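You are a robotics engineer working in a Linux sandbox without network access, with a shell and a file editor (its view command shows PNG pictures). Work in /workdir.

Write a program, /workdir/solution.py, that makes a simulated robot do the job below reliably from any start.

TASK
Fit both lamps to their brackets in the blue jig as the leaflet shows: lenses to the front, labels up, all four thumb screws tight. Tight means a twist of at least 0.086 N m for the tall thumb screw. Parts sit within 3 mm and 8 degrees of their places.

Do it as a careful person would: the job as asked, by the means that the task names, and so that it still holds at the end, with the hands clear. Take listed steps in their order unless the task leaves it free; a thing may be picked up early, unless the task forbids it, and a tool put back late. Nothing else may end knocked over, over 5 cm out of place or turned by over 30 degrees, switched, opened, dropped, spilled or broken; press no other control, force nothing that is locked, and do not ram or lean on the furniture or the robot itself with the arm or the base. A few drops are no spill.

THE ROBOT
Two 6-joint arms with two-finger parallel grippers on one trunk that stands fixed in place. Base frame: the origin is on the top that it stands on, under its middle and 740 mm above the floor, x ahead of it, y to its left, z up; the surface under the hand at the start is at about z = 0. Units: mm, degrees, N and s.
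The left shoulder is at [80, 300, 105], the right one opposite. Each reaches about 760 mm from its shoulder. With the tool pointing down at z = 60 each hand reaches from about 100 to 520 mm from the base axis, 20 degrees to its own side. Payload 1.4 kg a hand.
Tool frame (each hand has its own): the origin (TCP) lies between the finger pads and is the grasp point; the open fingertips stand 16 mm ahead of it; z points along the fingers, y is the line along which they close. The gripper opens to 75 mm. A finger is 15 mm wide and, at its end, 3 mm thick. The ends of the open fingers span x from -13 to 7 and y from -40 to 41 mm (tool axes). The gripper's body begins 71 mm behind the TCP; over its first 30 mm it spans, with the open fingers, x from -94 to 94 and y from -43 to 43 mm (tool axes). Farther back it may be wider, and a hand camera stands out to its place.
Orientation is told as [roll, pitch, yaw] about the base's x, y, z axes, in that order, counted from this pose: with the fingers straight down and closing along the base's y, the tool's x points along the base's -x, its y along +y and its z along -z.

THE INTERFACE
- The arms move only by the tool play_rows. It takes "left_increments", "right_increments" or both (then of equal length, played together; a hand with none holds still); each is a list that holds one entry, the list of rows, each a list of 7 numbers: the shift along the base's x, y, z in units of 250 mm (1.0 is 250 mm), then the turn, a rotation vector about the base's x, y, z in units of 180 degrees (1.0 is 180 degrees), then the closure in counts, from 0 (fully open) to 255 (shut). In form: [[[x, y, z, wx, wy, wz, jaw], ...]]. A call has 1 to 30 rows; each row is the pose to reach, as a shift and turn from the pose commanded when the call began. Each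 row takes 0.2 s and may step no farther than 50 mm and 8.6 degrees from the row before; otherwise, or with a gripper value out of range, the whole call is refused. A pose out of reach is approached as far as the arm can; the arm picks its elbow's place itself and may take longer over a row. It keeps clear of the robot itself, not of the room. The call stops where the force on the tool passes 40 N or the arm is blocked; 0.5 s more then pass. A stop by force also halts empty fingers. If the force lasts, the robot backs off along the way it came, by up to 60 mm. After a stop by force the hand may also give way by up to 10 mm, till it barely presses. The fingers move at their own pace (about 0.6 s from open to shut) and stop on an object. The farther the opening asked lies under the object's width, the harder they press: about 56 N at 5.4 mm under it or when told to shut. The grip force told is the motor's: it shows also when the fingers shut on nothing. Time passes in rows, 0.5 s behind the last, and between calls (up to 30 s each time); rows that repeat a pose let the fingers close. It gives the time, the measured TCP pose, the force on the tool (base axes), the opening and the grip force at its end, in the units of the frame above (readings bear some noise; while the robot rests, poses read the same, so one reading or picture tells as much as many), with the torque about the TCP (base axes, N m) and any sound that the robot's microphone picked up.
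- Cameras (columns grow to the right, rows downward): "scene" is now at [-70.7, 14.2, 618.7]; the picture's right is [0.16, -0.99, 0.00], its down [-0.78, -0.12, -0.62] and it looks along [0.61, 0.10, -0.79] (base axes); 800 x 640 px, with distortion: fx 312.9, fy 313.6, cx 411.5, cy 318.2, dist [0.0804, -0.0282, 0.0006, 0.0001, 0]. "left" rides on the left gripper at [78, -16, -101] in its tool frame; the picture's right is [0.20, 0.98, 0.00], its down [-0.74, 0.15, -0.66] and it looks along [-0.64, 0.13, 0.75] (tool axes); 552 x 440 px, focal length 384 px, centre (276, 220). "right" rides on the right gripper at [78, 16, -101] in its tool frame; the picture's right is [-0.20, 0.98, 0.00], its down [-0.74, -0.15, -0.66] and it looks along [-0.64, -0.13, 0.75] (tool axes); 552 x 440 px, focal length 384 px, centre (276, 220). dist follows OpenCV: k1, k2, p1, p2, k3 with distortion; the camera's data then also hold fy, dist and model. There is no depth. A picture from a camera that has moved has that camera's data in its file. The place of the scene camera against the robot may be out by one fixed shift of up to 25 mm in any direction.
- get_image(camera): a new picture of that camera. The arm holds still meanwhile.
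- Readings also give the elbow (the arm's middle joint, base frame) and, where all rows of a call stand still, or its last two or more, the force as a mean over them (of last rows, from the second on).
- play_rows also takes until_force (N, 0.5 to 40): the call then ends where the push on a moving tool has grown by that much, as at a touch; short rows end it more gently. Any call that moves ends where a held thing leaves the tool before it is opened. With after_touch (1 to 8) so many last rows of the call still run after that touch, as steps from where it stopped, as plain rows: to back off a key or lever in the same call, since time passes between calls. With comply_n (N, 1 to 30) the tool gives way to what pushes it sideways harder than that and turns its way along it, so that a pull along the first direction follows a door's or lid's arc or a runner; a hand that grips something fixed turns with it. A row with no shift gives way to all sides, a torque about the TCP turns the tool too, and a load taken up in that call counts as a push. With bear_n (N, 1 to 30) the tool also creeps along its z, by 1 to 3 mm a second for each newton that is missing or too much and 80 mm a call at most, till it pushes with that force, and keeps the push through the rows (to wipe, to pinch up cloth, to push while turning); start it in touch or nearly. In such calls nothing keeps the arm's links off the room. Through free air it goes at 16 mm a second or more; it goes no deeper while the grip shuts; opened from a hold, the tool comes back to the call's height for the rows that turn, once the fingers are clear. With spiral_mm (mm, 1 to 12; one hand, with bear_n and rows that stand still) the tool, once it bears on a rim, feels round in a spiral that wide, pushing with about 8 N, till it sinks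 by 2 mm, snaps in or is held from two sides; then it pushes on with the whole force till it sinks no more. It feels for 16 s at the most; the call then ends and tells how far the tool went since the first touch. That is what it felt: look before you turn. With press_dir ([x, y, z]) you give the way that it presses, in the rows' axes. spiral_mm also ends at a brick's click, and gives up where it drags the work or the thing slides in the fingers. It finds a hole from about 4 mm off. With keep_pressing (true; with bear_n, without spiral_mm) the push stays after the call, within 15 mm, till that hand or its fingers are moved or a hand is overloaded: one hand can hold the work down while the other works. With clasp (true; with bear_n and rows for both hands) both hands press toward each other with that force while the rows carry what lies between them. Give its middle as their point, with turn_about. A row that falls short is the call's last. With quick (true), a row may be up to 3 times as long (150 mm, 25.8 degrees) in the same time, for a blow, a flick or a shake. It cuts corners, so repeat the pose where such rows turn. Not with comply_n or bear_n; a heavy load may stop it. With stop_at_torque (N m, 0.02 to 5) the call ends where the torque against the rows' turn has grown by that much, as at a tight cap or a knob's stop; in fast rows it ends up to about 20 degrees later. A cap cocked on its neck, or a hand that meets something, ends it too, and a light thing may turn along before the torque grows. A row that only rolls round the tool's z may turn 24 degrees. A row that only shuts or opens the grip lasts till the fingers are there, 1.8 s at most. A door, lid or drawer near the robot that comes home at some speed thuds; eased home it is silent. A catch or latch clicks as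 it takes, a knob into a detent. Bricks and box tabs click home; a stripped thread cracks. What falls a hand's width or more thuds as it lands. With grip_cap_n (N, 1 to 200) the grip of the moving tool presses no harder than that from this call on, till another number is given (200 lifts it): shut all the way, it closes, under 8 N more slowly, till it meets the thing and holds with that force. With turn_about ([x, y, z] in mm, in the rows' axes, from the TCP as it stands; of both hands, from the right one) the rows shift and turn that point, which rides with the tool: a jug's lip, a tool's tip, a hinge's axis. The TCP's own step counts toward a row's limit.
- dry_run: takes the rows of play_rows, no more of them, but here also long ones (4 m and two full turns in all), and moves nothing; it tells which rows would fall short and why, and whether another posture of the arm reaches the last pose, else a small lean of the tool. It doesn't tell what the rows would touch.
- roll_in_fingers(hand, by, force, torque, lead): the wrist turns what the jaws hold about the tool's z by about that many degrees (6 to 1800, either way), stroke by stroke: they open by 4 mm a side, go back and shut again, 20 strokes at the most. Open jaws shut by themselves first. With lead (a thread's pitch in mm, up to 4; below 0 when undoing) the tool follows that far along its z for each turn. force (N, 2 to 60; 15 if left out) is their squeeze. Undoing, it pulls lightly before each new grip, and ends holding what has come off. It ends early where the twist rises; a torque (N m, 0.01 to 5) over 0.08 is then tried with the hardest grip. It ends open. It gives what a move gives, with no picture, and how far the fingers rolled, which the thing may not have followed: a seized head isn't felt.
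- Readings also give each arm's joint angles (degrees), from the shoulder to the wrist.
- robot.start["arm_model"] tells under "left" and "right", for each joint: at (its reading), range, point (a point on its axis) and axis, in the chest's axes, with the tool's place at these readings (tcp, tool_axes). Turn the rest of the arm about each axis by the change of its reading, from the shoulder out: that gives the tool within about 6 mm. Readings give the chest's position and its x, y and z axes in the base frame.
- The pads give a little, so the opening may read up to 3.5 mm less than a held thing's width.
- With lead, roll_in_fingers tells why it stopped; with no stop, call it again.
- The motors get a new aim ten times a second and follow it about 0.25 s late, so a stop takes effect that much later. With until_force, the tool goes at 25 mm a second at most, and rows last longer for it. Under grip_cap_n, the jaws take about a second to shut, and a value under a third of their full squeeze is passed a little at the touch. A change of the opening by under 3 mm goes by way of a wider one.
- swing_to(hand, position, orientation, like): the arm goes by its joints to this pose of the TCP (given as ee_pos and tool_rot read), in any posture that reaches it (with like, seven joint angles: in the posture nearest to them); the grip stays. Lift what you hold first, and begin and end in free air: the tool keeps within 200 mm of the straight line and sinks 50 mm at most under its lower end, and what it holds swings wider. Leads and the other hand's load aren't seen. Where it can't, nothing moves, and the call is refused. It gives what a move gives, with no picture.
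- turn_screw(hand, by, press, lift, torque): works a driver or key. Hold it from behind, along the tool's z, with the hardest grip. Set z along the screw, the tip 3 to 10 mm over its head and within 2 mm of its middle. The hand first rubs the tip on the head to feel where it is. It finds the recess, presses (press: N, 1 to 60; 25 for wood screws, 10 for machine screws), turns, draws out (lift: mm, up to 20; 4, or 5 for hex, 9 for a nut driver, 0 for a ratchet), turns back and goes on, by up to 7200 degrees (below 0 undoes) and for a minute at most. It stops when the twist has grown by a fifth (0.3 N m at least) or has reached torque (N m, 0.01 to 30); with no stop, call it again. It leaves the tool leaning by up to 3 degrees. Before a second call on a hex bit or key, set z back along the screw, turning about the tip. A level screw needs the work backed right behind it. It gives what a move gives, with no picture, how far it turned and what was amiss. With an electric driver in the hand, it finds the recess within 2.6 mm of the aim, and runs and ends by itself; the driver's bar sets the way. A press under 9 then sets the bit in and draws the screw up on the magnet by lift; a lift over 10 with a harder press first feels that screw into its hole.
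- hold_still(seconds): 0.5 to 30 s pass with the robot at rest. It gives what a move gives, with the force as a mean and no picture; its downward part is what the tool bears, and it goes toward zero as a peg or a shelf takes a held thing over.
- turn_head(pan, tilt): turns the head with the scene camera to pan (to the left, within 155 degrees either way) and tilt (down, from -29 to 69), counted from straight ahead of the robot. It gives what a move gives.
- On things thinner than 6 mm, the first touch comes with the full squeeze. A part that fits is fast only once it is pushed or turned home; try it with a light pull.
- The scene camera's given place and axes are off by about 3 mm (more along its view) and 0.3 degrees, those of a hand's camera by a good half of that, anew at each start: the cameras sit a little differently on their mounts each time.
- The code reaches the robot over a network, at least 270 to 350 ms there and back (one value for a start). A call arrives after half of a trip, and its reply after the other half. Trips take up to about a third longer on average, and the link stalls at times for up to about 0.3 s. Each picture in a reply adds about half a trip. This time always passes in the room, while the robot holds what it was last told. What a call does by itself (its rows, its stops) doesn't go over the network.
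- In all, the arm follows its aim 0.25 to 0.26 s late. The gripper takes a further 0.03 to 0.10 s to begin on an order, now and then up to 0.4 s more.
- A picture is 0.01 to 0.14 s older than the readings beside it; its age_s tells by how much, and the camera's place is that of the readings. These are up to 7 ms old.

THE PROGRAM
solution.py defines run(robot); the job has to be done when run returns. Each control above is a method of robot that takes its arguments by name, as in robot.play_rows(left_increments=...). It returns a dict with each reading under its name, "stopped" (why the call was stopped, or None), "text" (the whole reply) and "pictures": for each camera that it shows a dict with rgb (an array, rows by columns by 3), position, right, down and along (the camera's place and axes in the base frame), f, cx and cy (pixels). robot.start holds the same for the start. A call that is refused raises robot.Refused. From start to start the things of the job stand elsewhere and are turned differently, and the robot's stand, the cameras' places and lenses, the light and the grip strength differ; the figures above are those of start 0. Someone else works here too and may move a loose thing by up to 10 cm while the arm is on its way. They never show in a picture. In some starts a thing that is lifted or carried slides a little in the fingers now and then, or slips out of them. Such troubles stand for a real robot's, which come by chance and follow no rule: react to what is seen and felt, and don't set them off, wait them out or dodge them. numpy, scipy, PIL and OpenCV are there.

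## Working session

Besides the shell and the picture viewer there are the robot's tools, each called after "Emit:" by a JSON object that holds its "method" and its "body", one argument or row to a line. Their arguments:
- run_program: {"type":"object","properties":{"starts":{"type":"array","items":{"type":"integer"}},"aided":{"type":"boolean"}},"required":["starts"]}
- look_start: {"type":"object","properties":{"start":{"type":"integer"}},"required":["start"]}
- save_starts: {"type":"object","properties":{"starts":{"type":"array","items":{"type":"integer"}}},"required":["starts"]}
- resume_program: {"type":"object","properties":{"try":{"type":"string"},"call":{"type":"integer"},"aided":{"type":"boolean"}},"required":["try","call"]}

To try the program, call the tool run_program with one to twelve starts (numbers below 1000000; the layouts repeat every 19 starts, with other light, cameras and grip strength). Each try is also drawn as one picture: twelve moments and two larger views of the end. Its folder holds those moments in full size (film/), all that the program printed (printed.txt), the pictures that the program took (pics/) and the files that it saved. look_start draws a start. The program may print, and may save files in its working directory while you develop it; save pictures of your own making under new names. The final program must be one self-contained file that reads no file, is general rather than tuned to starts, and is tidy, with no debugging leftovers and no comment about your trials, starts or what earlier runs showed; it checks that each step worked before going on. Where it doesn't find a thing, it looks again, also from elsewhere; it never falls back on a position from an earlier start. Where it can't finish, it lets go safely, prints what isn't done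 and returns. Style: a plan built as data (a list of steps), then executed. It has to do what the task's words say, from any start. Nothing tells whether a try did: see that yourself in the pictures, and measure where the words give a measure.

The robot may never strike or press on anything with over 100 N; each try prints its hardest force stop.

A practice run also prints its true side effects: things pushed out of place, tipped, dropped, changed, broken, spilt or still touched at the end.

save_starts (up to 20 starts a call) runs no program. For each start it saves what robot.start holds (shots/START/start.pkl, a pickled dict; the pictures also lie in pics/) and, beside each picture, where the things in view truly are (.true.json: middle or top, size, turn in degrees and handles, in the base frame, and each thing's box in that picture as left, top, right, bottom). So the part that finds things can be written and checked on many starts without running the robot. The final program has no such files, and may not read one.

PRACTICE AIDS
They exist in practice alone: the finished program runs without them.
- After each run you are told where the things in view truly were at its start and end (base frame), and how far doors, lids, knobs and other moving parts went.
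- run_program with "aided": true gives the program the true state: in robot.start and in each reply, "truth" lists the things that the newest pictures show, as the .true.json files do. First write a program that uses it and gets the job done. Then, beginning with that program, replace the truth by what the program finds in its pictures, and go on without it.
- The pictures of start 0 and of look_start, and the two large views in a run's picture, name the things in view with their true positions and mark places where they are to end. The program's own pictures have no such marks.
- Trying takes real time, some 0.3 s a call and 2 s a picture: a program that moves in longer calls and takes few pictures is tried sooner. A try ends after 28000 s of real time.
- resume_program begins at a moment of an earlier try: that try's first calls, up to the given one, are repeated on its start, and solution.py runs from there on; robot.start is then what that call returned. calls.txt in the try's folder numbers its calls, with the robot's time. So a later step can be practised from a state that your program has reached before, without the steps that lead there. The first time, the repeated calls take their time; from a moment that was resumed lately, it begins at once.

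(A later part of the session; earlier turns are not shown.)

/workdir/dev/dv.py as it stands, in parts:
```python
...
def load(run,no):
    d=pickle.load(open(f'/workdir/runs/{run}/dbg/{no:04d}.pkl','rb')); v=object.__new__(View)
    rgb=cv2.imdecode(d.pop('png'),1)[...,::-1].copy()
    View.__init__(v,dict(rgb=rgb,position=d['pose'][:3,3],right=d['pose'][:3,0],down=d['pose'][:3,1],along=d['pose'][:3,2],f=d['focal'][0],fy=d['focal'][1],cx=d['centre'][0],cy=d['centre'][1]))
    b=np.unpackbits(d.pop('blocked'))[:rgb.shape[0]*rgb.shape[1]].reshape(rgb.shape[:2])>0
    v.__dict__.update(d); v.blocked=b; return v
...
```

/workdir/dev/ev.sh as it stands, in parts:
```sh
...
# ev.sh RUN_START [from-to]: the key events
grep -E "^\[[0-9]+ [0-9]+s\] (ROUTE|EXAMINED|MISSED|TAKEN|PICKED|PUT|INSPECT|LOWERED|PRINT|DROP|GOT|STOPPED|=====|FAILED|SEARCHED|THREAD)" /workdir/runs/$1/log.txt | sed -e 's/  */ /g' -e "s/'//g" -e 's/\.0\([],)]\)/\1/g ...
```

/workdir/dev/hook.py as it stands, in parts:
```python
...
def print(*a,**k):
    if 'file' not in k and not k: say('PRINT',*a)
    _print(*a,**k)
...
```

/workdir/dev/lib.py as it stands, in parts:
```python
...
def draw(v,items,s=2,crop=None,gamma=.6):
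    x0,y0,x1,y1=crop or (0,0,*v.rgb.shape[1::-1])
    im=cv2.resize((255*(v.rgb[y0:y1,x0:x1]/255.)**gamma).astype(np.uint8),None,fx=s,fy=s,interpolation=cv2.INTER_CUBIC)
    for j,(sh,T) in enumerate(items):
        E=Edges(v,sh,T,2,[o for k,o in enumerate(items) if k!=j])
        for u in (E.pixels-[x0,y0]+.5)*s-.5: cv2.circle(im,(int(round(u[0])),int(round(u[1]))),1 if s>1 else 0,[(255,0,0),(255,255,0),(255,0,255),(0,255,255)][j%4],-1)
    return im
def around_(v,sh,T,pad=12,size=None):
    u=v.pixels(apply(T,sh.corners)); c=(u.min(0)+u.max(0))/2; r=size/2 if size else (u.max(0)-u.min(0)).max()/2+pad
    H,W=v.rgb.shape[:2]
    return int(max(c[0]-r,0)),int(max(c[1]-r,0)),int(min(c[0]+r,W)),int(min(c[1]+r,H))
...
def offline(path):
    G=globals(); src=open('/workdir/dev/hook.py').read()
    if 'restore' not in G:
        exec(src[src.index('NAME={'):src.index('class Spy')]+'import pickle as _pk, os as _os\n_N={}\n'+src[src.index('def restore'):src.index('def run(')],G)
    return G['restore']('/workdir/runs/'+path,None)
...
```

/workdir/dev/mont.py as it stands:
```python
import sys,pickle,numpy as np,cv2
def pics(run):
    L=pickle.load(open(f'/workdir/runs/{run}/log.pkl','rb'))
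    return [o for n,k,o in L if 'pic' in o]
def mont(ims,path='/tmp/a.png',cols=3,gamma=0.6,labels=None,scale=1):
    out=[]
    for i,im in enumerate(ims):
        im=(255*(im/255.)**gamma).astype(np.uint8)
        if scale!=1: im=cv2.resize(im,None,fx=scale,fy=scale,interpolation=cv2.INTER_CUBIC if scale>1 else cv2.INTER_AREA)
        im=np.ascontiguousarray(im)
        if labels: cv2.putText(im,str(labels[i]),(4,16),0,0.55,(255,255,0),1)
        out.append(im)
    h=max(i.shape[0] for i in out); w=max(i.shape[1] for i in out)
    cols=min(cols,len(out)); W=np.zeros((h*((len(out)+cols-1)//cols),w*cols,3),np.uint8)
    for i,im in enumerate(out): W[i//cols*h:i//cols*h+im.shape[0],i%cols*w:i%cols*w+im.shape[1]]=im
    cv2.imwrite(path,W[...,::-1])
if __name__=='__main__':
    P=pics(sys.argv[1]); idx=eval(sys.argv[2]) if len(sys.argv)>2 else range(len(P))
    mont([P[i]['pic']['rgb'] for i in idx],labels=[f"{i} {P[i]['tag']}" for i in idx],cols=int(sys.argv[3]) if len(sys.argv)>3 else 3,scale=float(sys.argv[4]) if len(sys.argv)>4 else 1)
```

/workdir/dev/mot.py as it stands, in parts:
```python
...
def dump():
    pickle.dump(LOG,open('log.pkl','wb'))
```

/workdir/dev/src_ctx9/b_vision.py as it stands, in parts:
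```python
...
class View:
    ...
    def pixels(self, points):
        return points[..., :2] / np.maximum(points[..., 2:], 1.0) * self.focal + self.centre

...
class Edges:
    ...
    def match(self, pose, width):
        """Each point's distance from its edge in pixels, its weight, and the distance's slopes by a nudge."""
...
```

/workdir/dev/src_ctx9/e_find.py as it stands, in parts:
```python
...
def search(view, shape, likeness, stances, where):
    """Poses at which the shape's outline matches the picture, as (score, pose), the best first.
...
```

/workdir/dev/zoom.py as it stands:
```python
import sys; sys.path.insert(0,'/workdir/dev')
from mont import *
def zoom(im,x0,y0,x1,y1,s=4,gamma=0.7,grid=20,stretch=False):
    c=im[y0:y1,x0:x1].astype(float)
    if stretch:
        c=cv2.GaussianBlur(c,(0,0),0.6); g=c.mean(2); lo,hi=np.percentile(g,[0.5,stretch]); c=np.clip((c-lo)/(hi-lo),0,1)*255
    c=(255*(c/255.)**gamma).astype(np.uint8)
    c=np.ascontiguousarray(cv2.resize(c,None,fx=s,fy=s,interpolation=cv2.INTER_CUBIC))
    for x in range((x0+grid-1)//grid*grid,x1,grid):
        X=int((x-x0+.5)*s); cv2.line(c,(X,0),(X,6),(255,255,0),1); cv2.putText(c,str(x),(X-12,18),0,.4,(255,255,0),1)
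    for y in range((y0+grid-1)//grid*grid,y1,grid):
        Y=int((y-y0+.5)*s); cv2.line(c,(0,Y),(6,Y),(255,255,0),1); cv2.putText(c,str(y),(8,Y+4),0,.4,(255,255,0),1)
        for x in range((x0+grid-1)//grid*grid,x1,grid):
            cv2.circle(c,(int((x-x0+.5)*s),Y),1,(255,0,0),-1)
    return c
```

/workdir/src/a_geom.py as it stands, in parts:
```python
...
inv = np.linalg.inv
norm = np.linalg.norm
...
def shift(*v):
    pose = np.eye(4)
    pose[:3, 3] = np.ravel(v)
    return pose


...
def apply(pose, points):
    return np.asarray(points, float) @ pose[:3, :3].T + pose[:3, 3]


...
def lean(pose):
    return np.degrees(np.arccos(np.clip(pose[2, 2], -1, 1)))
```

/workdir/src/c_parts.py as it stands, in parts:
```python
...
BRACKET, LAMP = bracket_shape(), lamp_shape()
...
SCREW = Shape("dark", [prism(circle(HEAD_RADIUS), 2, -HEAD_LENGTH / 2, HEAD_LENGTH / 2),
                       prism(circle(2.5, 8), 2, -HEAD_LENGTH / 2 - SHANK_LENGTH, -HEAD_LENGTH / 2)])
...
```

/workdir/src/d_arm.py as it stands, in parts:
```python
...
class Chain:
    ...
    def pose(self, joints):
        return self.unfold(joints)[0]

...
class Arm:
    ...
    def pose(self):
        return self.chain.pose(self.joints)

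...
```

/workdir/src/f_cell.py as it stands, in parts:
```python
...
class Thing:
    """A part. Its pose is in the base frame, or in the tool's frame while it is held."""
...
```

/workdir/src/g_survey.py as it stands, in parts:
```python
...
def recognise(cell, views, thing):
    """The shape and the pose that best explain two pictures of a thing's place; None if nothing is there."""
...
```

```bash
cd /workdir; cat dev/lib.py dev/dv.py dev/t_rec.py; for s in 114 116 120 121 122 123 124 125 126 128 129 132; do echo == $s; grep -E "EXAMINED" runs/035_start$s/log.txt | sed -e 's/  */ /g' -e "s/'//g" | cut -c1-200 | grep -c None;  grep -E "EXAMINED" runs/035_start$s/log.txt | wc -l; done
```

```text
import sys,glob,pickle,json
sys.path.insert(0,'/workdir/dev')
from mont import mont,pics
from zoom import zoom
import numpy as np
np.set_printoptions(precision=2,suppress=True,linewidth=170)
for f in sorted(glob.glob('/workdir/src/[a-z]_*.py')): exec(compile(open(f).read(),f,'exec'))
def draw(v,items,s=2,crop=None,gamma=.6):
    x0,y0,x1,y1=crop or (0,0,*v.rgb.shape[1::-1])
    im=cv2.resize((255*(v.rgb[y0:y1,x0:x1]/255.)**gamma).astype(np.uint8),None,fx=s,fy=s,interpolation=cv2.INTER_CUBIC)
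    for j,(sh,T) in enumerate(items):
        E=Edges(v,sh,T,2,[o for k,o in enumerate(items) if k!=j])
        for u in (E.pixels-[x0,y0]+.5)*s-.5: cv2.circle(im,(int(round(u[0])),int(round(u[1]))),1 if s>1 else 0,[(255,0,0),(255,255,0),(255,0,255),(0,255,255)][j%4],-1)
    return im
def around_(v,sh,T,pad=12,size=None):
    u=v.pixels(apply(T,sh.corners)); c=(u.min(0)+u.max(0))/2; r=size/2 if size else (u.max(0)-u.min(0)).max()/2+pad
    H,W=v.rgb.shape[:2]
    return int(max(c[0]-r,0)),int(max(c[1]-r,0)),int(min(c[0]+r,W)),int(min(c[1]+r,H))
def pp(par): return {k:round(float(x),2) for k,x in par.items()}
def bundle(obs,fn,par,free,widths,psig={},tied=None):
    "obs: list of dict(view,pose,guess,doubt,others)"
    par=dict(par); p0=dict(par); n=len(free)
    for w in widths:
        sh=fn(par); dV=[]
        for a in free:
            q=dict(par); q[a]+=.01; dV.append((fn(q,True)-sh.corners)/.01)
        H=np.diag([1/psig.get(a,1.5)**2 for a in free]); b=H@np.array([par[a]-p0[a] for a in free]); keep=[]
        for o in obs:
            E=Edges(o['view'],sh,o['pose'],2.5*w+1,o.get('others',()))
            if len(E.points)<10: o['share']=0; continue
            r,wt,J=E.match(o['pose'],w); o['share']=wt[E.signed].mean()/.87; o['n']=len(r); wt=wt/(w*w)*(o['share']>.35)
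            G=J[:,:3]@o['pose'][:3,:3]; i,j=sh.ends[E.edge].T
            Jp=np.array([((d[i]*(1-E.along)+d[j]*E.along)*G).sum(1) for d in dV]).T
            P=inv(o['doubt']); A=inv(J.T@(J*wt[:,None])+P); B=Jp.T@(J*wt[:,None]); g=J.T@(wt*r)+P@gap(o['pose'],o['guess'])
            H=H+Jp.T@(Jp*wt[:,None])-B@A@B.T; b=b+Jp.T@(wt*r)-B@A@g; keep.append((o,A,B,g))
        x=-np.linalg.solve(H,b)
        for a,d in zip(free,x): par[a]+=d
        for o,A,B,g in keep: o['pose']=nudged(o['pose'],-A@(g+B.T@x))
    print('sd',dict(zip(free,np.sqrt(np.diag(inv(H))).round(2).tolist())))
    return par
def shp(tone,solids,marks,raw): return np.vstack(solids+[m for m,_ in marks]) if raw else Shape(tone,solids,marks)
def offline(path):
    G=globals(); src=open('/workdir/dev/hook.py').read()
    if 'restore' not in G:
        exec(src[src.index('NAME={'):src.index('class Spy')]+'import pickle as _pk, os as _os\n_N={}\n'+src[src.index('def restore'):src.index('def run(')],G)
    return G['restore']('/workdir/runs/'+path,None)
def rawview(run,no,arm):
    from PIL import Image
    p=json.load(open(f'/workdir/runs/{run}/pics/{no:03d}_{arm.hand}.json')); p['rgb']=np.array(Image.open(f'/workdir/runs/{run}/pics/{no:03d}_{arm.hand}.png').convert('RGB'))
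    class R:
        def get_image(s,camera): return {'pictures':{camera:p}}
    arm.robot=R(); return arm.look()
# dv.py RUN [numbers] [cols] [scale]: draw the debug views
from lib import *
import os
SH=dict(JIG=JIG,NEST=NEST,BRACKET=BRACKET,LAMP=LAMP,SCREW=SCREW)
def load(run,no):
    d=pickle.load(open(f'/workdir/runs/{run}/dbg/{no:04d}.pkl','rb')); v=object.__new__(View)
    rgb=cv2.imdecode(d.pop('png'),1)[...,::-1].copy()
    View.__init__(v,dict(rgb=rgb,position=d['pose'][:3,3],right=d['pose'][:3,0],down=d['pose'][:3,1],along=d['pose'][:3,2],f=d['focal'][0],fy=d['focal'][1],cx=d['centre'][0],cy=d['centre'][1]))
    b=np.unpackbits(d.pop('blocked'))[:rgb.shape[0]*rgb.shape[1]].reshape(rgb.shape[:2])>0
    v.__dict__.update(d); v.blocked=b; return v
def nums(run): return sorted(int(f[:4]) for f in os.listdir(f'/workdir/runs/{run}/dbg'))
def show(v,s=1,crop=None):
    last={}
    for it in v.items:
        if it['name'] in SH: last[(it['name'],tuple((it['pose'][:3,3]/25).round()))]=it
    x0,y0,x1,y1=crop or (0,0,*v.rgb.shape[1::-1])
    im=cv2.resize((255*(v.rgb[y0:y1,x0:x1]/255.)**.6).astype(np.uint8),None,fx=s,fy=s,interpolation=cv2.INTER_CUBIC if s>=1 else cv2.INTER_AREA)
    for j,it in enumerate(last.values()):
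        E=Edges(v,SH[it['name']],it['pose'],2,[(SH[a],b) for a,b in it['others'] if a in SH]); col=[(255,0,0),(255,255,0),(255,0,255),(0,255,255)][j%4]
        for u in (E.pixels-[x0,y0]+.5)*s-.5: cv2.circle(im,(int(round(u[0])),int(round(u[1]))),1 if s>1.5 else 0,col,-1)
        cv2.putText(im,f"{it['name']} {it['share']:.2f}",(4,32+14*j),0,.4,col,1)
    return im
if __name__=='__main__':
    run=sys.argv[1]; N=nums(run); print(N)
    if len(sys.argv)>2: N=eval(sys.argv[2])
    crop=eval(sys.argv[5]) if len(sys.argv)>5 else None
    mont([show(load(run,n),float(sys.argv[4]) if len(sys.argv)>4 else 1,crop) for n in N],cols=int(sys.argv[3]) if len(sys.argv)>3 else 3,gamma=1,labels=N)
# offline test of recognise on the drop run
from lib import *
import dv,os,time
def fix(cell):
    for t in cell.things: t.doubtful=t.examined=False
    for a in cell.arms.values(): a.base=a.chain.points[0,:2]
    return cell
SH=dict(lamp=LAMP,bracket=BRACKET,screw=SCREW); NM={LAMP:'lamp',BRACKET:'bracket',SCREW:'screw'}
def tilt(sh,P): return np.degrees(np.arccos(np.clip(P[2,0] if sh is LAMP else P[2,2],-1,1)))
if __name__=='__main__':
  ims=[];lab=[]
  for f in sorted(glob.glob('/workdir/runs/034_*/data.pkl'))[int(sys.argv[1])::int(sys.argv[2])]:
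    run=f.split('/')[3]; D=pickle.load(open(f,'rb')); ck=sorted(os.listdir(f'/workdir/runs/{run}/ck'))[-1]
    cell=fix(offline(f'{run}/ck/{ck}')); cell.things=[]
    head=dv.load(run,D[0][1]); t0=time.time(); cell.things=spot_things(cell,head); dt=time.time()-t0
    T=D[0][2]; off=cell.jig[:2,3]-[299,round(cell.jig[1,3]/50+.6)*50-30]
    out=[]
    for t in T:
        c=np.array(t['centre'][:2])+off; n=t['name'].split()[-1]
        th=min(cell.things,key=lambda x:norm(x.middle[:2]-c)); d=norm(th.middle[:2]-c)
        if t['centre'][2]!=17 or d>25: out.append(f"{n[0]}{t['tilt']}>"+(f"{NM[th.shape][0]}{tilt(th.shape,th.pose):.0f}" if d<40 else 'MISS'))
        t['th']=th if d<40 else None
    print(run,f'{dt:.1f}s',len(cell.things),'of',len(T),' '.join(out),flush=True)
    for k in range(1,len(D),3):
        t=D[k][2]; th=next(x for x in T if x['centre']==t['centre'])['th']
        if th is None: th=Thing(SCREW,shift(*(np.array(t['centre'][:2])+off),10))
        views=[dv.load(run,D[k+j][1]) for j in (0,2)]; t0=time.time()
        r=recognise(cell,views,th)
        if r:
            fits=[fit_resting(cell,v,th,*r,4) for v in views]
            ims+=[draw(v,[(r[0],f.pose)],1,around_(v,r[0],f.pose)) for v,f in zip(views,fits)] if 0 else []
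            P=r[1]; ax=P[:3,2] if r[0] is SCREW else P[:3,1]
        print('    ',D[k][1],t['name'].split()[-1],t['tilt'],t['yaw'],'->',r and (NM[r[0]],f'tilt {tilt(*r):.0f} lean {lean(P):.0f} axis {np.degrees(np.arctan2(ax[1],ax[0])):.0f}',(Thing(*r).middle-t['centre']-[*off,0]).round(),[round(f.share,2) for f in fits]),f'{time.time()-t0:.0f}s',flush=True)
== 114
0
12
== 116
1
19
== 120
29
39
== 121
1
18
== 122
0
10
== 123
1
11
== 124
3
8
== 125
40
45
== 126
0
11
== 128
2
28
== 129
30
41
== 132
1
8
```

```bash
cd /workdir; for s in 114 116 120 121 122 123 124 125 126 128 129 132; do echo == $s; grep -E "EXAMINED" runs/035_start$s/log.txt | sed -e 's/  */ /g' -e "s/'//g" -e 's/array//' | grep None | cut -c1-170 | head -6; done
```

```text
== 114
== 116
[217 560s] EXAMINED LAMP [298.57 101.14 30.72] -> None [(lamp, [305.0, 98.0, 27.0], -121.0, 163)]
== 120
[406 1076s] EXAMINED SCREW [178.1 76.71 11.99] -> None [(screw, [178.0, 75.0, 7.0], 7.0, 43)]
[415 1106s] EXAMINED SCREW [180.27 71.09 8.5 ] -> None [(screw, [178.0, 75.0, 7.0], 7.0, 43)]
[425 1137s] EXAMINED SCREW [180.27 71.09 8.5 ] -> None [(screw, [178.0, 75.0, 7.0], 7.0, 43)]
[435 1168s] EXAMINED SCREW [180.27 71.09 8.5 ] -> None [(screw, [178.0, 75.0, 7.0], 7.0, 43)]
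[444 1199s] EXAMINED SCREW [180.27 71.09 8.5 ] -> None [(screw, [178.0, 75.0, 7.0], 7.0, 43)]
[453 1230s] EXAMINED SCREW [180.27 71.09 8.5 ] -> None [(screw, [178.0, 75.0, 7.0], 7.0, 43)]
== 121
[77 192s] EXAMINED SCREW [312.24 -78.44 8.5 ] -> None [(screw, [315.0, -77.0, 9.0], -73.0, 0)]
== 122
== 123
[144 351s] EXAMINED BRACKET [181.35 118.1 28.2 ] -> None []
== 124
[49 120s] EXAMINED SCREW [ 412.98 -142.13 8.5 ] -> None [(screw, [394.0, -139.0, 9.0], -22.0, 0)]
[226 614s] EXAMINED SCREW [ 412.98 -142.13 8.5 ] -> None [(screw, [394.0, -139.0, 9.0], -22.0, 0)]
[234 642s] EXAMINED SCREW [ 413.25 -142.04 8.5 ] -> None [(screw, [394.0, -139.0, 9.0], -22.0, 0)]
== 125
[49 126s] EXAMINED SCREW [344.24 -33.53 8.5 ] -> None [(screw, [336.0, -32.0, 9.0], 169.0, 0)]
[302 817s] EXAMINED SCREW [344.24 -33.53 8.5 ] -> None [(screw, [336.0, -32.0, 9.0], 169.0, 0)]
[310 847s] EXAMINED SCREW [344.24 -33.53 8.5 ] -> None [(screw, [336.0, -32.0, 9.0], 169.0, 0)]
[318 877s] EXAMINED SCREW [344.24 -33.53 8.5 ] -> None [(screw, [336.0, -32.0, 9.0], 169.0, 0)]
[326 905s] EXAMINED SCREW [344.24 -33.53 8.5 ] -> None [(screw, [336.0, -32.0, 9.0], 169.0, 0)]
[334 934s] EXAMINED SCREW [344.24 -33.53 8.5 ] -> None [(screw, [336.0, -32.0, 9.0], 169.0, 0)]
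== 126
== 128
[84 206s] EXAMINED SCREW [314.83 -36.28 8.5 ] -> None []
[250 672s] EXAMINED BRACKET [264.07 312.81 11.35] -> None [(bracket, [263.0, 311.0, 15.0], -51.0, 90), (lamp, [294.0, 341.0, 27.0], 155.0, 180)]
== 129
[269 697s] EXAMINED LAMP [427.61 159.88 36.12] -> None [(lamp, [432.0, 161.0, 35.0], 177.0, 109)]
[444 1231s] EXAMINED SCREW [ 343.94 -124.06 8.5 ] -> None [(screw, [346.0, -127.0, 7.0], 152.0, 43)]
[476 1326s] EXAMINED SCREW [ 343.9 -236.31 7.03] -> None [(screw, [341.0, -231.0, 7.0], -162.0, 43)]
[484 1354s] EXAMINED SCREW [ 343.54 -123.91 8.5 ] -> None [(screw, [346.0, -127.0, 7.0], 152.0, 43)]
[489 1374s] EXAMINED SCREW [ 338.15 -231.24 8.5 ] -> None [(screw, [341.0, -231.0, 7.0], -162.0, 43)]
[497 1403s] EXAMINED SCREW [ 343.54 -123.91 8.5 ] -> None [(screw, [346.0, -127.0, 7.0], 152.0, 43)]
== 132
[388 1002s] EXAMINED SCREW [441.25 18.96 8.5 ] -> None []
```

```bash
cd /workdir/dev; cat mont.py; for r in 121:77 124:49 125:49 120:406 129:444; do s=${r%:*}; n=${r#*:}; ls ../runs/035_start$s/dbg | sed 's/.pkl//' | awk -v n=$n '$1+0<=n' | tail -3 | tr '\n' ' '; echo; done; grep -B30 -E "^\[49 .*EXAMINED" ../runs/035_start125/log.txt | cut -c1-160 | tail -32
```

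```text
import sys,pickle,numpy as np,cv2
def pics(run):
    L=pickle.load(open(f'/workdir/runs/{run}/log.pkl','rb'))
    return [o for n,k,o in L if 'pic' in o]
def mont(ims,path='/tmp/a.png',cols=3,gamma=0.6,labels=None,scale=1):
    out=[]
    for i,im in enumerate(ims):
        im=(255*(im/255.)**gamma).astype(np.uint8)
        if scale!=1: im=cv2.resize(im,None,fx=scale,fy=scale,interpolation=cv2.INTER_CUBIC if scale>1 else cv2.INTER_AREA)
        im=np.ascontiguousarray(im)
        if labels: cv2.putText(im,str(labels[i]),(4,16),0,0.55,(255,255,0),1)
        out.append(im)
    h=max(i.shape[0] for i in out); w=max(i.shape[1] for i in out)
    cols=min(cols,len(out)); W=np.zeros((h*((len(out)+cols-1)//cols),w*cols,3),np.uint8)
    for i,im in enumerate(out): W[i//cols*h:i//cols*h+im.shape[0],i%cols*w:i%cols*w+im.shape[1]]=im
    cv2.imwrite(path,W[...,::-1])
if __name__=='__main__':
    P=pics(sys.argv[1]); idx=eval(sys.argv[2]) if len(sys.argv)>2 else range(len(P))
    mont([P[i]['pic']['rgb'] for i in idx],labels=[f"{i} {P[i]['tag']}" for i in idx],cols=int(sys.argv[3]) if len(sys.argv)>3 else 3,scale=float(sys.argv[4]) if len(sys.argv)>4 else 1)
0068 0075 0077 
0040 0047 0049 
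0040 0047 0049 
0385 0404 0406 
0439 0442 0444 
[49 126s]   sight LAMP share 0.14 n 27 at [343.53 -58.4   35.13] moved [10.01  4.08  1.83 -3.23  4.05  2.85]
[49 126s]   sight LAMP share 0.08 n 26 at [338.49 -53.01  36.43] moved [ -5.04   5.38   1.3   -8.8  -22.63  -1.42]
[49 126s]   sight LAMP share 0.06 n 18 at [318.83 -59.74  33.77] moved [ 5.68  3.92  0.47  0.07 -0.01 -8.19]
[49 126s]   sight LAMP share 0.12 n 23 at [310.76 -62.03  33.02] moved [ -8.07  -2.29  -0.75   0.05  -0.06 -14.93]
[49 126s]   sight LAMP share 0.15 n 27 at [346.74 -64.09  32.82] moved [ 2.8  11.23 -0.48 -0.21  1.03 -9.45]
[49 126s]   sight LAMP share 0.07 n 17 at [344.78 -63.8   34.29] moved [-1.97  0.29  1.47  9.13 -4.42 -3.71]
[49 126s]   sight SCREW share 0.59 n 21 at [344.49 -34.47  10.81] moved [ 3.38 -0.77  0.71  0.   -0.   -4.64]
[49 126s]   sight SCREW share 0.65 n 23 at [343.46 -31.23   9.25] moved [-1.03  3.24 -1.56  0.   -0.    4.11]
[49 126s]   sight SCREW share 0.65 n 22 at [345.26 -34.55  10.25] moved [ 5.09 -1.15  0.15 -0.    0.01  8.48]
[49 126s]   sight SCREW share 0.65 n 23 at [343.61 -30.6    8.89] moved [-1.65  3.94 -1.37 -0.   -0.    8.46]
[49 126s]   sight SCREW share 0.66 n 24 at [344.54 -34.61  11.65] moved [ 4.32 -0.26  1.45  0.   -0.   -0.17]
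[49 126s]   sight SCREW share 0.72 n 24 at [342.67 -35.83  10.06] moved [-1.88 -1.22 -1.59  0.    0.    4.12]
[49 126s]   sight SCREW share 0.66 n 22 at [346.84 -34.6   10.16] moved [ 7.34 -0.86 -0.04  0.01 -0.    3.49]
[49 126s]   sight SCREW share 0.67 n 23 at [343.7  -29.88   8.71] moved [-3.14  4.72 -1.44  0.01 -0.02 -3.87]
[49 126s]   sight SCREW share 0.71 n 24 at [340.33 -34.15  11.58] moved [ 0.29 -0.22  1.38  0.   -0.   -0.08]
[49 126s]   sight SCREW share 0.63 n 23 at [342.81 -32.27  10.48] moved [ 2.48  1.88 -1.09  0.01  0.    7.75]
[49 126s]   sight SCREW share 0.62 n 22 at [346.53 -34.44  10.43] moved [ 7.29 -0.87  0.33 -0.    0.   -2.42]
[49 126s]   sight SCREW share 0.67 n 24 at [343.86 -29.85   8.51] moved [-2.66  4.59 -1.92 -0.01  0.    2.4 ]
[49 126s]   sight SCREW share 0.82 n 31 at [344.31 -34.39  11.42] moved [ 6.29 -0.61 -1.08  0.    0.04 -1.64]
[49 126s]   sight SCREW share 0.81 n 31 at [343.3  -31.16   9.5 ] moved [-1.    3.23 -1.93 -0.02  0.03  1.5 ]
[49 126s]   sight SCREW share 0.63 n 23 at [344.89 -34.44  10.6 ] moved [ 6.38 -0.76  0.5  -0.01  0.01  6.92]
[49 126s]   sight SCREW share 0.64 n 23 at [343.82 -30.08   8.81] moved [-1.07  4.36 -1.79 -0.01  0.01  8.48]
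[49 126s]   sight SCREW share 0.64 n 22 at [344.57 -34.47  11.81] moved [ 4.78 -1.35  1.61  0.01 -0.01  2.08]
[49 126s]   sight SCREW share 0.65 n 22 at [343.35 -30.84   9.48] moved [-1.22  3.63 -2.33  0.   -0.    1.86]
[49 126s]   sight SCREW share 0.62 n 23 at [348.24 -34.83   9.29] moved [ 6.61 -0.9  -0.81 -0.   -0.01 15.33]
[49 126s]   sight SCREW share 0.53 n 20 at [343.17 -28.95   9.03] moved [-5.07  5.87 -0.26  0.01  0.   -8.23]
[49 126s]   sight SCREW share 0.56 n 33 at [339.92 -35.35  11.42] moved [-0.52 -0.92  1.32 -0.    0.   -6.7 ]
[49 126s]   sight SCREW share 0.68 n 23 at [342.83 -32.98   9.78] moved [ 2.91  2.36 -1.64 -0.01  0.   -7.64]
[49 126s]   sight SCREW share 0.55 n 20 at [345.4  -35.2   12.06] moved [ 5.5  -1.89  1.96 -0.   -0.    4.58]
[49 126s]   sight SCREW share 0.62 n 22 at [343.24 -31.68   9.37] moved [ -2.16   3.52  -2.68   0.01   0.01 -10.55]
[49 126s] EXAMINED SCREW [344.24 -33.53   8.5 ] -> None [('screw', [336.0, -32.0, 9.0], 169.0, 0)]
```

```bash
cd /workdir/dev; cat > t_sc.py <<'E'
from lib import *
import dv
ims=[];lab=[]
for s,ns in ((121,(75,77)),(124,(47,49)),(125,(47,49)),(120,(404,406)),(129,(442,444))):
    for n in ns:
        v=dv.load(f'035_start{s}',n)
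        it=max([i for i in v.items if i['name']=='SCREW'],key=lambda i:i['support']*i['share'])
        c=around_(v,SCREW,it['pose'],size=80)
        ims.append(draw(v,[(SCREW,it['pose'])],4,c,gamma=.5)); lab.append(f"{s} {n} {it['share']:.2f}")
mont(ims,cols=4,gamma=1,labels=lab)
E
OMP_NUM_THREADS=1 python t_sc.py
```

```text
Traceback (most recent call last):
  File "/workdir/dev/t_sc.py", line 7, in <module>
    it=max([i for i in v.items if i['name']=='SCREW'],key=lambda i:i['support']*i['share'])
ValueError: max() iterable argument is empty
```

View /tmp/a.png

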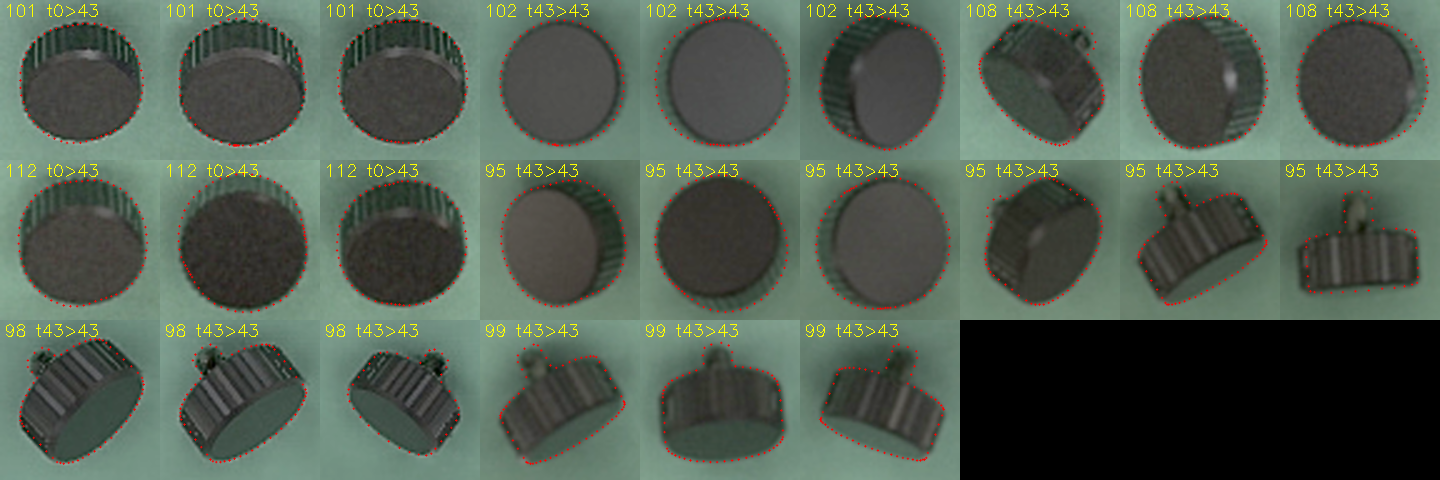

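```bash
cd /workdir/dev; cat > t_sc.py <<'E'
from lib import *
import dv
ims=[];lab=[]
for s,ns in ((121,(75,77)),(124,(47,49)),(125,(47,49)),(120,(404,406)),(129,(442,444))):
    V=[dv.load(f'035_start{s}',n) for n in ns]
    it=max([i for i in V[1].items if i['name']=='SCREW'],key=lambda i:i['support']*i['share'])
    W=V[1].pose@it['pose']
    for v,n in zip(V,ns):
        P=inv(v.pose)@W
        c=around_(v,SCREW,P,size=80)
        ims.append(draw(v,[(SCREW,P)],4,c,gamma=.5)); lab.append(f"{s} {n} {it['share']:.2f}")
mont(ims,cols=4,gamma=1,labels=lab)
E
OMP_NUM_THREADS=1 python t_sc.py
```

```text
(no output)
```

View /tmp/a.png

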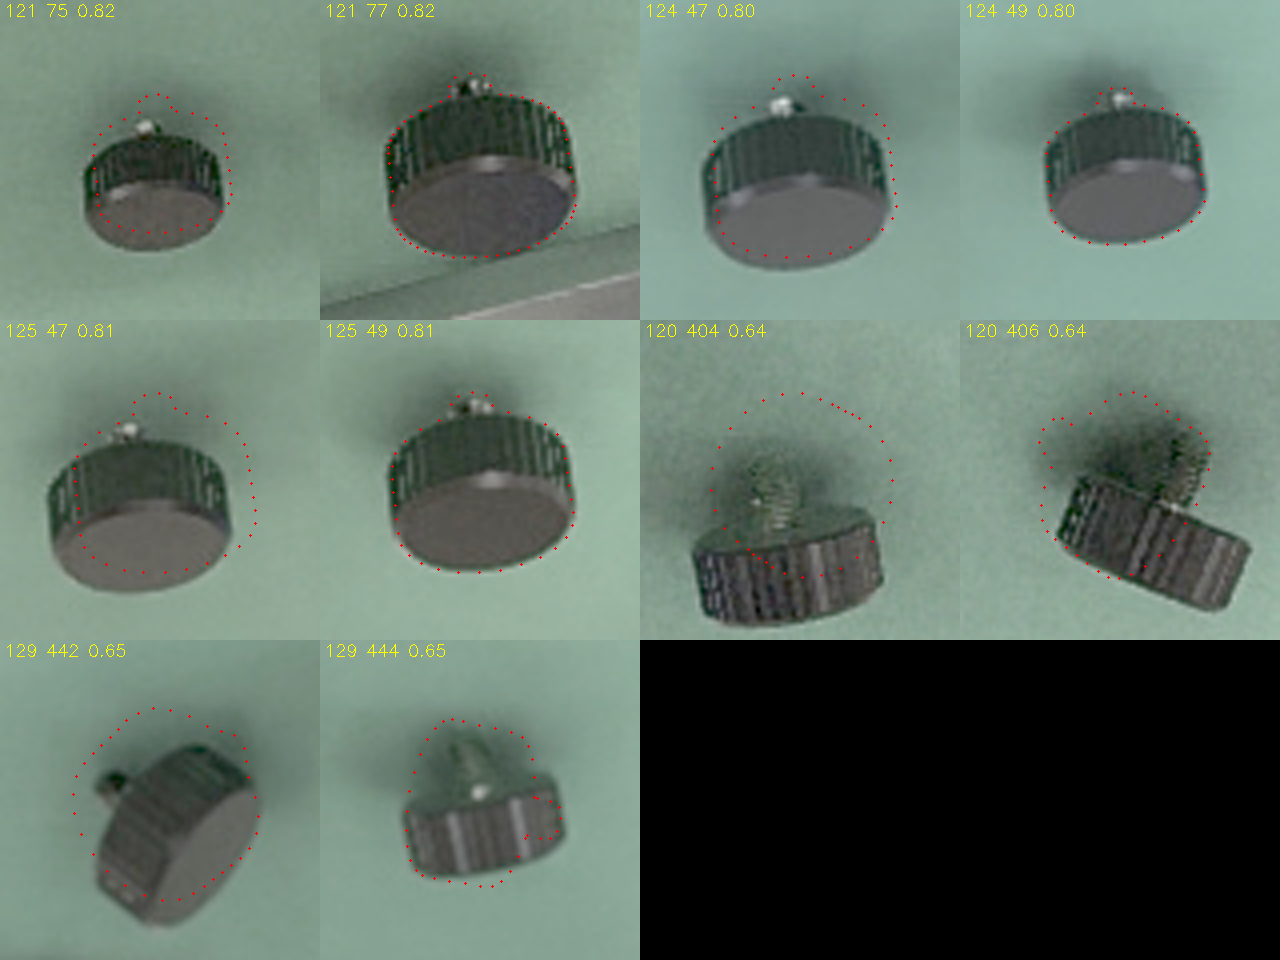

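```bash
cd /workdir/dev
cat > cases.py <<'E'
# dataset of examine calls
import re,glob,os,pickle,ast,numpy as np
out=[]
for d in sorted(glob.glob('/workdir/runs/035_start*')+glob.glob('/workdir/runs/03[6-9]_start*')+glob.glob('/workdir/runs/04*_start*')):
    run=os.path.basename(d)
    if not os.path.exists(d+'/dbg'): continue
    N=sorted(int(f[:4]) for f in os.listdir(d+'/dbg')); CK=sorted(int(f[:4]) for f in os.listdir(d+'/ck')); seen={}
    for l in open(d+'/log.txt'):
        m=re.match(r"\[(\d+) \d+s\] EXAMINED (\w+) \[([^\]]*)\] -> (.*?) (\[(\(.*\))?\])$",l.strip())
        if not m: continue
        n=int(m[1]); mid=np.array(m[3].split(),float); T=ast.literal_eval(m[5])
        key=str(T) if T else str(mid.round(-1))
        seen[key]=seen.get(key,0)+1
        if seen[key]>1: continue
        out.append(dict(run=run,n=n,views=[k for k in N if k<=n][-2:],ck=max(k for k in CK if k<=n),shape=m[2],middle=mid,old=m[4],truth=T))
pickle.dump(out,open('/workdir/dev/cases.pkl','wb'))
from collections import Counter
print(len(out),Counter((c['truth'][0][0],round(c['truth'][0][3]/10)*10) if c['truth'] else None for c in out))
E
python cases.py; cat > t_ex.py <<'E'
from lib import *
import dv,time
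C=pickle.load(open('cases.pkl','rb'))
SH=dict(LAMP=LAMP,BRACKET=BRACKET,SCREW=SCREW); NM={LAMP:'lamp',BRACKET:'bracket',SCREW:'screw'}
def tilt(sh,P): return np.degrees(np.arccos(np.clip(P[2,0] if sh is LAMP else P[2,2],-1,1)))
def setup(c):
    cell=offline(f"{c['run']}/ck/{c['ck']:04d}.pkl")
    sh=SH[c['shape']]; th=Thing(sh,shift(c['middle']-sh.middle))
    cell.things=[t for t in cell.things if t.fitted or (t.in_holder and norm(t.middle-th.middle)>20)]+[th]
    return cell,th,[dv.load(c['run'],n) for n in c['views']]
def judge(c,r):
    if not r: return 'ok ' if not c['truth'] else 'NONE'
    T=[t for t in c['truth'] if t[0]==NM[r[0]]]
    if not T: return 'SHAPE'
    t=min(T,key=lambda t:norm(np.array(t[1])-Thing(*r).middle))
    if abs(t[3]-tilt(*r))>8: return 'TILT'
    if r[0] is LAMP and abs(r[1][2,1])<0.7:
        yaw=np.degrees(np.arctan2(-r[1][1,1],-r[1][0,1]))
        if abs((yaw-t[2]+180)%360-180)>20: return 'ROLL'
    return 'ok '
if __name__=='__main__':
    sel=[(i,c) for i,c in enumerate(C) if eval(sys.argv[1])]
    for i,c in sel[int(sys.argv[2])::int(sys.argv[3])]:
        cell,th,views=setup(c); t0=time.time(); r=recognise(cell,views,th)
        print(judge(c,r),i,c['run'][4:],c['n'],c['shape'][0],[(t[0][0],t[2],t[3]) for t in c['truth']],'->',r and (NM[r[0]][0],f"tilt {tilt(*r):.0f} yaw {np.degrees(np.arctan2(-r[1][1,1],-r[1][0,1])):.0f} lean {lean(r[1]):.0f}"),f'{time.time()-t0:.0f}s',flush=True)
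E
python - <<'E'
import pickle
C=pickle.load(open('/workdir/dev/cases.pkl','rb'))
for i,c in enumerate(C):
    if c['shape']=='LAMP' or any(t[0]=='lamp' for t in c['truth']): print(i,c['run'][9:],c['n'],c['shape'][0],c['old'].replace('array','')[:70],[(t[0][0],t[2],t[3]) for t in c['truth']])
E
```

```text
132 Counter({('bracket', 0): 25, ('lamp', 90): 24, ('lamp', 160): 18, ('lamp', 180): 13, ('screw', 40): 13, ('screw', 90): 10, ('screw', 180): 8, ('screw', 0): 7, ('bracket', 90): 6, ('lamp', 110): 5, None: 3})
2 114 206 L ('LAMP', ([396., 266.,  33.]), 'tilt 90 lean 0', False) [('l', -115.0, 90)]
3 114 211 L ('LAMP', ([473., 121.,  27.]), 'tilt 176 lean 93', False) [('l', -151.0, 180)]
4 114 295 L ('LAMP', ([477., 121.,  26.]), 'tilt 178 lean 91', False) [('l', -144.0, 180)]
5 114 328 L ('LAMP', ([152.,  38.,  33.]), 'tilt 162 lean 72', False) [('l', -150.0, 163)]
12 116 47 L ('LAMP', ([300., 104.,  27.]), 'tilt 161 lean 107', False) [('l', -121.0, 163)]
15 116 212 L ('LAMP', ([468., 332.,  31.]), 'tilt 91 lean 178', False) [('l', 48.0, 90)]
16 116 245 L ('LAMP', ([344., 233.,  29.]), 'tilt 178 lean 92', False) [('l', 0.0, 180)]
17 116 273 L ('LAMP', ([236.,  86.,  27.]), 'tilt 178 lean 88', False) [('l', 30.0, 180)]
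18 116 313 L ('LAMP', ([227.,  75.,  29.]), 'tilt 164 lean 90', False) [('l', -28.0, 163)]
19 116 366 L ('LAMP', ([149.,  19.,  41.]), 'tilt 109 lean 91', False) [('l', -122.0, 109)]
20 116 395 L ('LAMP', ([159., -19.,  32.]), 'tilt 179 lean 90', False) [('l', 121.0, 180)]
21 116 425 L ('LAMP', ([231.,  77.,  35.]), 'tilt 111 lean 90', False) [('l', -179.0, 109)]
22 116 456 L ('LAMP', ([224.,  81.,  30.]), 'tilt 163 lean 89', False) [('l', -28.0, 163)]
23 116 504 L ('LAMP', ([149.,  22.,  41.]), 'tilt 109 lean 91', False) [('l', -121.0, 109)]
24 116 535 L ('LAMP', ([159., -19.,  32.]), 'tilt 180 lean 90', False) [('l', 118.0, 180)]
25 116 559 L ('LAMP', ([321.,  96.,  27.]), 'tilt 177 lean 92', False) [('l', -138.0, 180)]
26 116 593 L ('LAMP', ([182., 142.,  39.]), 'tilt 162 lean 72', False) [('l', -119.0, 163)]
27 116 653 L ('LAMP', ([346., 252.,  28.]), 'tilt 177 lean 92', False) [('l', -89.0, 180)]
28 116 680 L ('LAMP', ([345., 242.,  29.]), 'tilt 161 lean 92', False) [('l', 0.0, 163)]
32 120 183 L ('LAMP', ([398., 150.,  34.]), 'tilt 89 lean 1', False) [('l', -49.0, 90)]
33 120 188 L ('LAMP', ([436., 299.,  33.]), 'tilt 89 lean 1', False) [('l', -97.0, 90)]
43 121 204 L ('LAMP', ([355., 230.,  33.]), 'tilt 89 lean 1', False) [('l', -62.0, 90)]
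44 121 209 L ('LAMP', ([535., 410.,  34.]), 'tilt 96 lean 174', False) [('l', -44.0, 90)]
45 121 270 L ('LAMP', ([151.,  58.,  38.]), 'tilt 88 lean 178', False) [('l', -179.0, 90)]
46 121 301 L ('LAMP', ([ 435., -283.,   30.]), 'tilt 164 lean 92', False) [('l', 0.0, 163)]
47 121 330 L ('LAMP', ([172., 151.,  30.]), 'tilt 174 lean 84', False) [('l', 60.0, 180)]
48 121 362 L ('LAMP', ([171., 147.,  31.]), 'tilt 177 lean 88', False) [('l', 122.0, 180)]
49 121 397 L ('LAMP', ([164., 140.,  33.]), 'tilt 163 lean 107', False) [('l', -59.0, 163)]
50 121 482 L ('LAMP', ([151.,  58.,  37.]), 'tilt 95 lean 175', False) [('l', -150.0, 90)]
51 121 512 L ('LAMP', ([190., 167.,  29.]), 'tilt 176 lean 93', False) [('l', 154.0, 180)]
52 121 582 L ('LAMP', ([149.,  58.,  37.]), 'tilt 96 lean 174', False) [('l', 29.0, 90)]
53 121 611 L ('LAMP', ([191., 167.,  28.]), 'tilt 177 lean 88', False) [('l', -27.0, 180)]
54 121 650 L ('LAMP', ([342., 240.,  33.]), 'tilt 89 lean 178', False) [('l', 94.0, 90)]
55 121 678 L ('LAMP', ([187., 160.,  29.]), 'tilt 161 lean 83', False) [('l', -29.0, 163)]
59 122 230 L ('LAMP', ([379., 261.,  34.]), 'tilt 109 lean 91', False) [('l', -39.0, 109)]
60 122 235 L ('LAMP', ([482., 316.,  34.]), 'tilt 89 lean 1', False) [('l', -61.0, 90)]
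61 122 294 L ('LAMP', ([347., 238.,  30.]), 'tilt 162 lean 72', False) [('l', 121.0, 163)]
69 123 211 L ('LAMP', ([377., 150.,  34.]), 'tilt 89 lean 1', False) [('l', -98.0, 90)]
70 123 216 L ('LAMP', ([267., 126.,  34.]), 'tilt 89 lean 1', False) [('l', -101.0, 90)]
80 124 158 L ('LAMP', ([368., 265.,  33.]), 'tilt 89 lean 1', False) [('l', -92.0, 90)]
81 124 163 L ('LAMP', ([404., 171.,  33.]), 'tilt 89 lean 1', False) [('l', -115.0, 90)]
86 125 230 L ('LAMP', ([395., 259.,  34.]), 'tilt 89 lean 1', False) [('l', -95.0, 90)]
87 125 235 L ('LAMP', ([474., 382.,  35.]), 'tilt 89 lean 1', False) [('l', -55.0, 90)]
92 126 230 L ('LAMP', ([333., 392.,  33.]), 'tilt 90 lean 91', False) [('l', 110.0, 90)]
93 126 235 L ('LAMP', ([397., 434.,  33.]), 'tilt 91 lean 177', False) [('l', -94.0, 90)]
94 126 265 L ('LAMP', ([326., -62.,  30.]), 'tilt 161 lean 71', False) [('l', 123.0, 163)]
95 126 301 L ('LAMP', ([326., -58.,  33.]), 'tilt 89 lean 1', False) [('l', -122.0, 90)]
96 126 361 L ('LAMP', ([ 327., -106.,   28.]), 'tilt 175 lean 85', False) [('l', -62.0, 180)]
97 126 390 L ('LAMP', ([ 329., -146.,   29.]), 'tilt 156 lean 66', False) [('l', -31.0, 163)]
100 128 190 L ('LAMP', ([441., 252.,  34.]), 'tilt 89 lean 1', False) [('l', -104.0, 90)]
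102 128 202 L ('BRACKET', ([265., 313.,  11.]), 'tilt 89 lean 89', False) [('b', -51.0, 90), ('l', 155.0, 180)]
107 128 457 L ('LAMP', ([330., 340.,  31.]), 'tilt 162 lean 72', False) [('l', 156.0, 163)]
108 128 495 L ('LAMP', ([441., 262.,  34.]), 'tilt 90 lean 1', False) [('l', -104.0, 90)]
117 129 264 L ('LAMP', ([377., 371.,  35.]), 'tilt 90 lean 0', False) [('l', -100.0, 90)]
118 129 269 L None [('l', 177.0, 109)]
119 129 343 L ('LAMP', ([152., 160.,  34.]), 'tilt 162 lean 72', False) [('l', -150.0, 163)]
120 129 378 L ('LAMP', ([162., 147.,  36.]), 'tilt 164 lean 106', False) [('l', -153.0, 161)]
121 129 407 L ('LAMP', ([ 317., -259.,   28.]), 'tilt 161 lean 71', False) [('l', 149.0, 163)]
128 132 204 L ('LAMP', ([274., 278.,  34.]), 'tilt 89 lean 1', False) [('l', -77.0, 90)]
129 132 209 L ('LAMP', ([326.,  53.,  33.]), 'tilt 159 lean 73', False) [('l', 147.0, 161)]
130 132 264 L ('LAMP', ([195., 131.,  29.]), 'tilt 162 lean 83', False) [('l', -31.0, 163)]
```

```bash
cd /workdir/dev; cat > v_ex.py <<'E'
from t_ex import *
ims=[];lab=[]
for i in eval(sys.argv[1]):
    c=C[i]
    for n in c['views']:
        v=dv.load(c['run'],n)
        m=re.search(r'array\(\[([^\]]*)\]',c['old']) if (re:=__import__('re')) else None
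        mid=np.array(m[1].split(','),float) if m else c['middle']
        P=apply(inv(v.pose),mid); u=v.pixels(P); r=int(float(sys.argv[2])*384/P[2])
        im=cv2.warpAffine(v.rgb,np.array([[1,0,r-u[0]],[0,1,r-u[1]]])*110/r,(220,220),flags=cv2.INTER_CUBIC)
        ims.append(im); lab.append(f"{i} {[(t[2],t[3]) for t in c['truth']][:1]}")
mont(ims,cols=6,gamma=.55,labels=lab)
E
OMP_NUM_THREADS=1 python v_ex.py "[44,93,15,3,4,12,16,18,47,48,49,118,45,50,92]" 65
```

```text
(no output)
```

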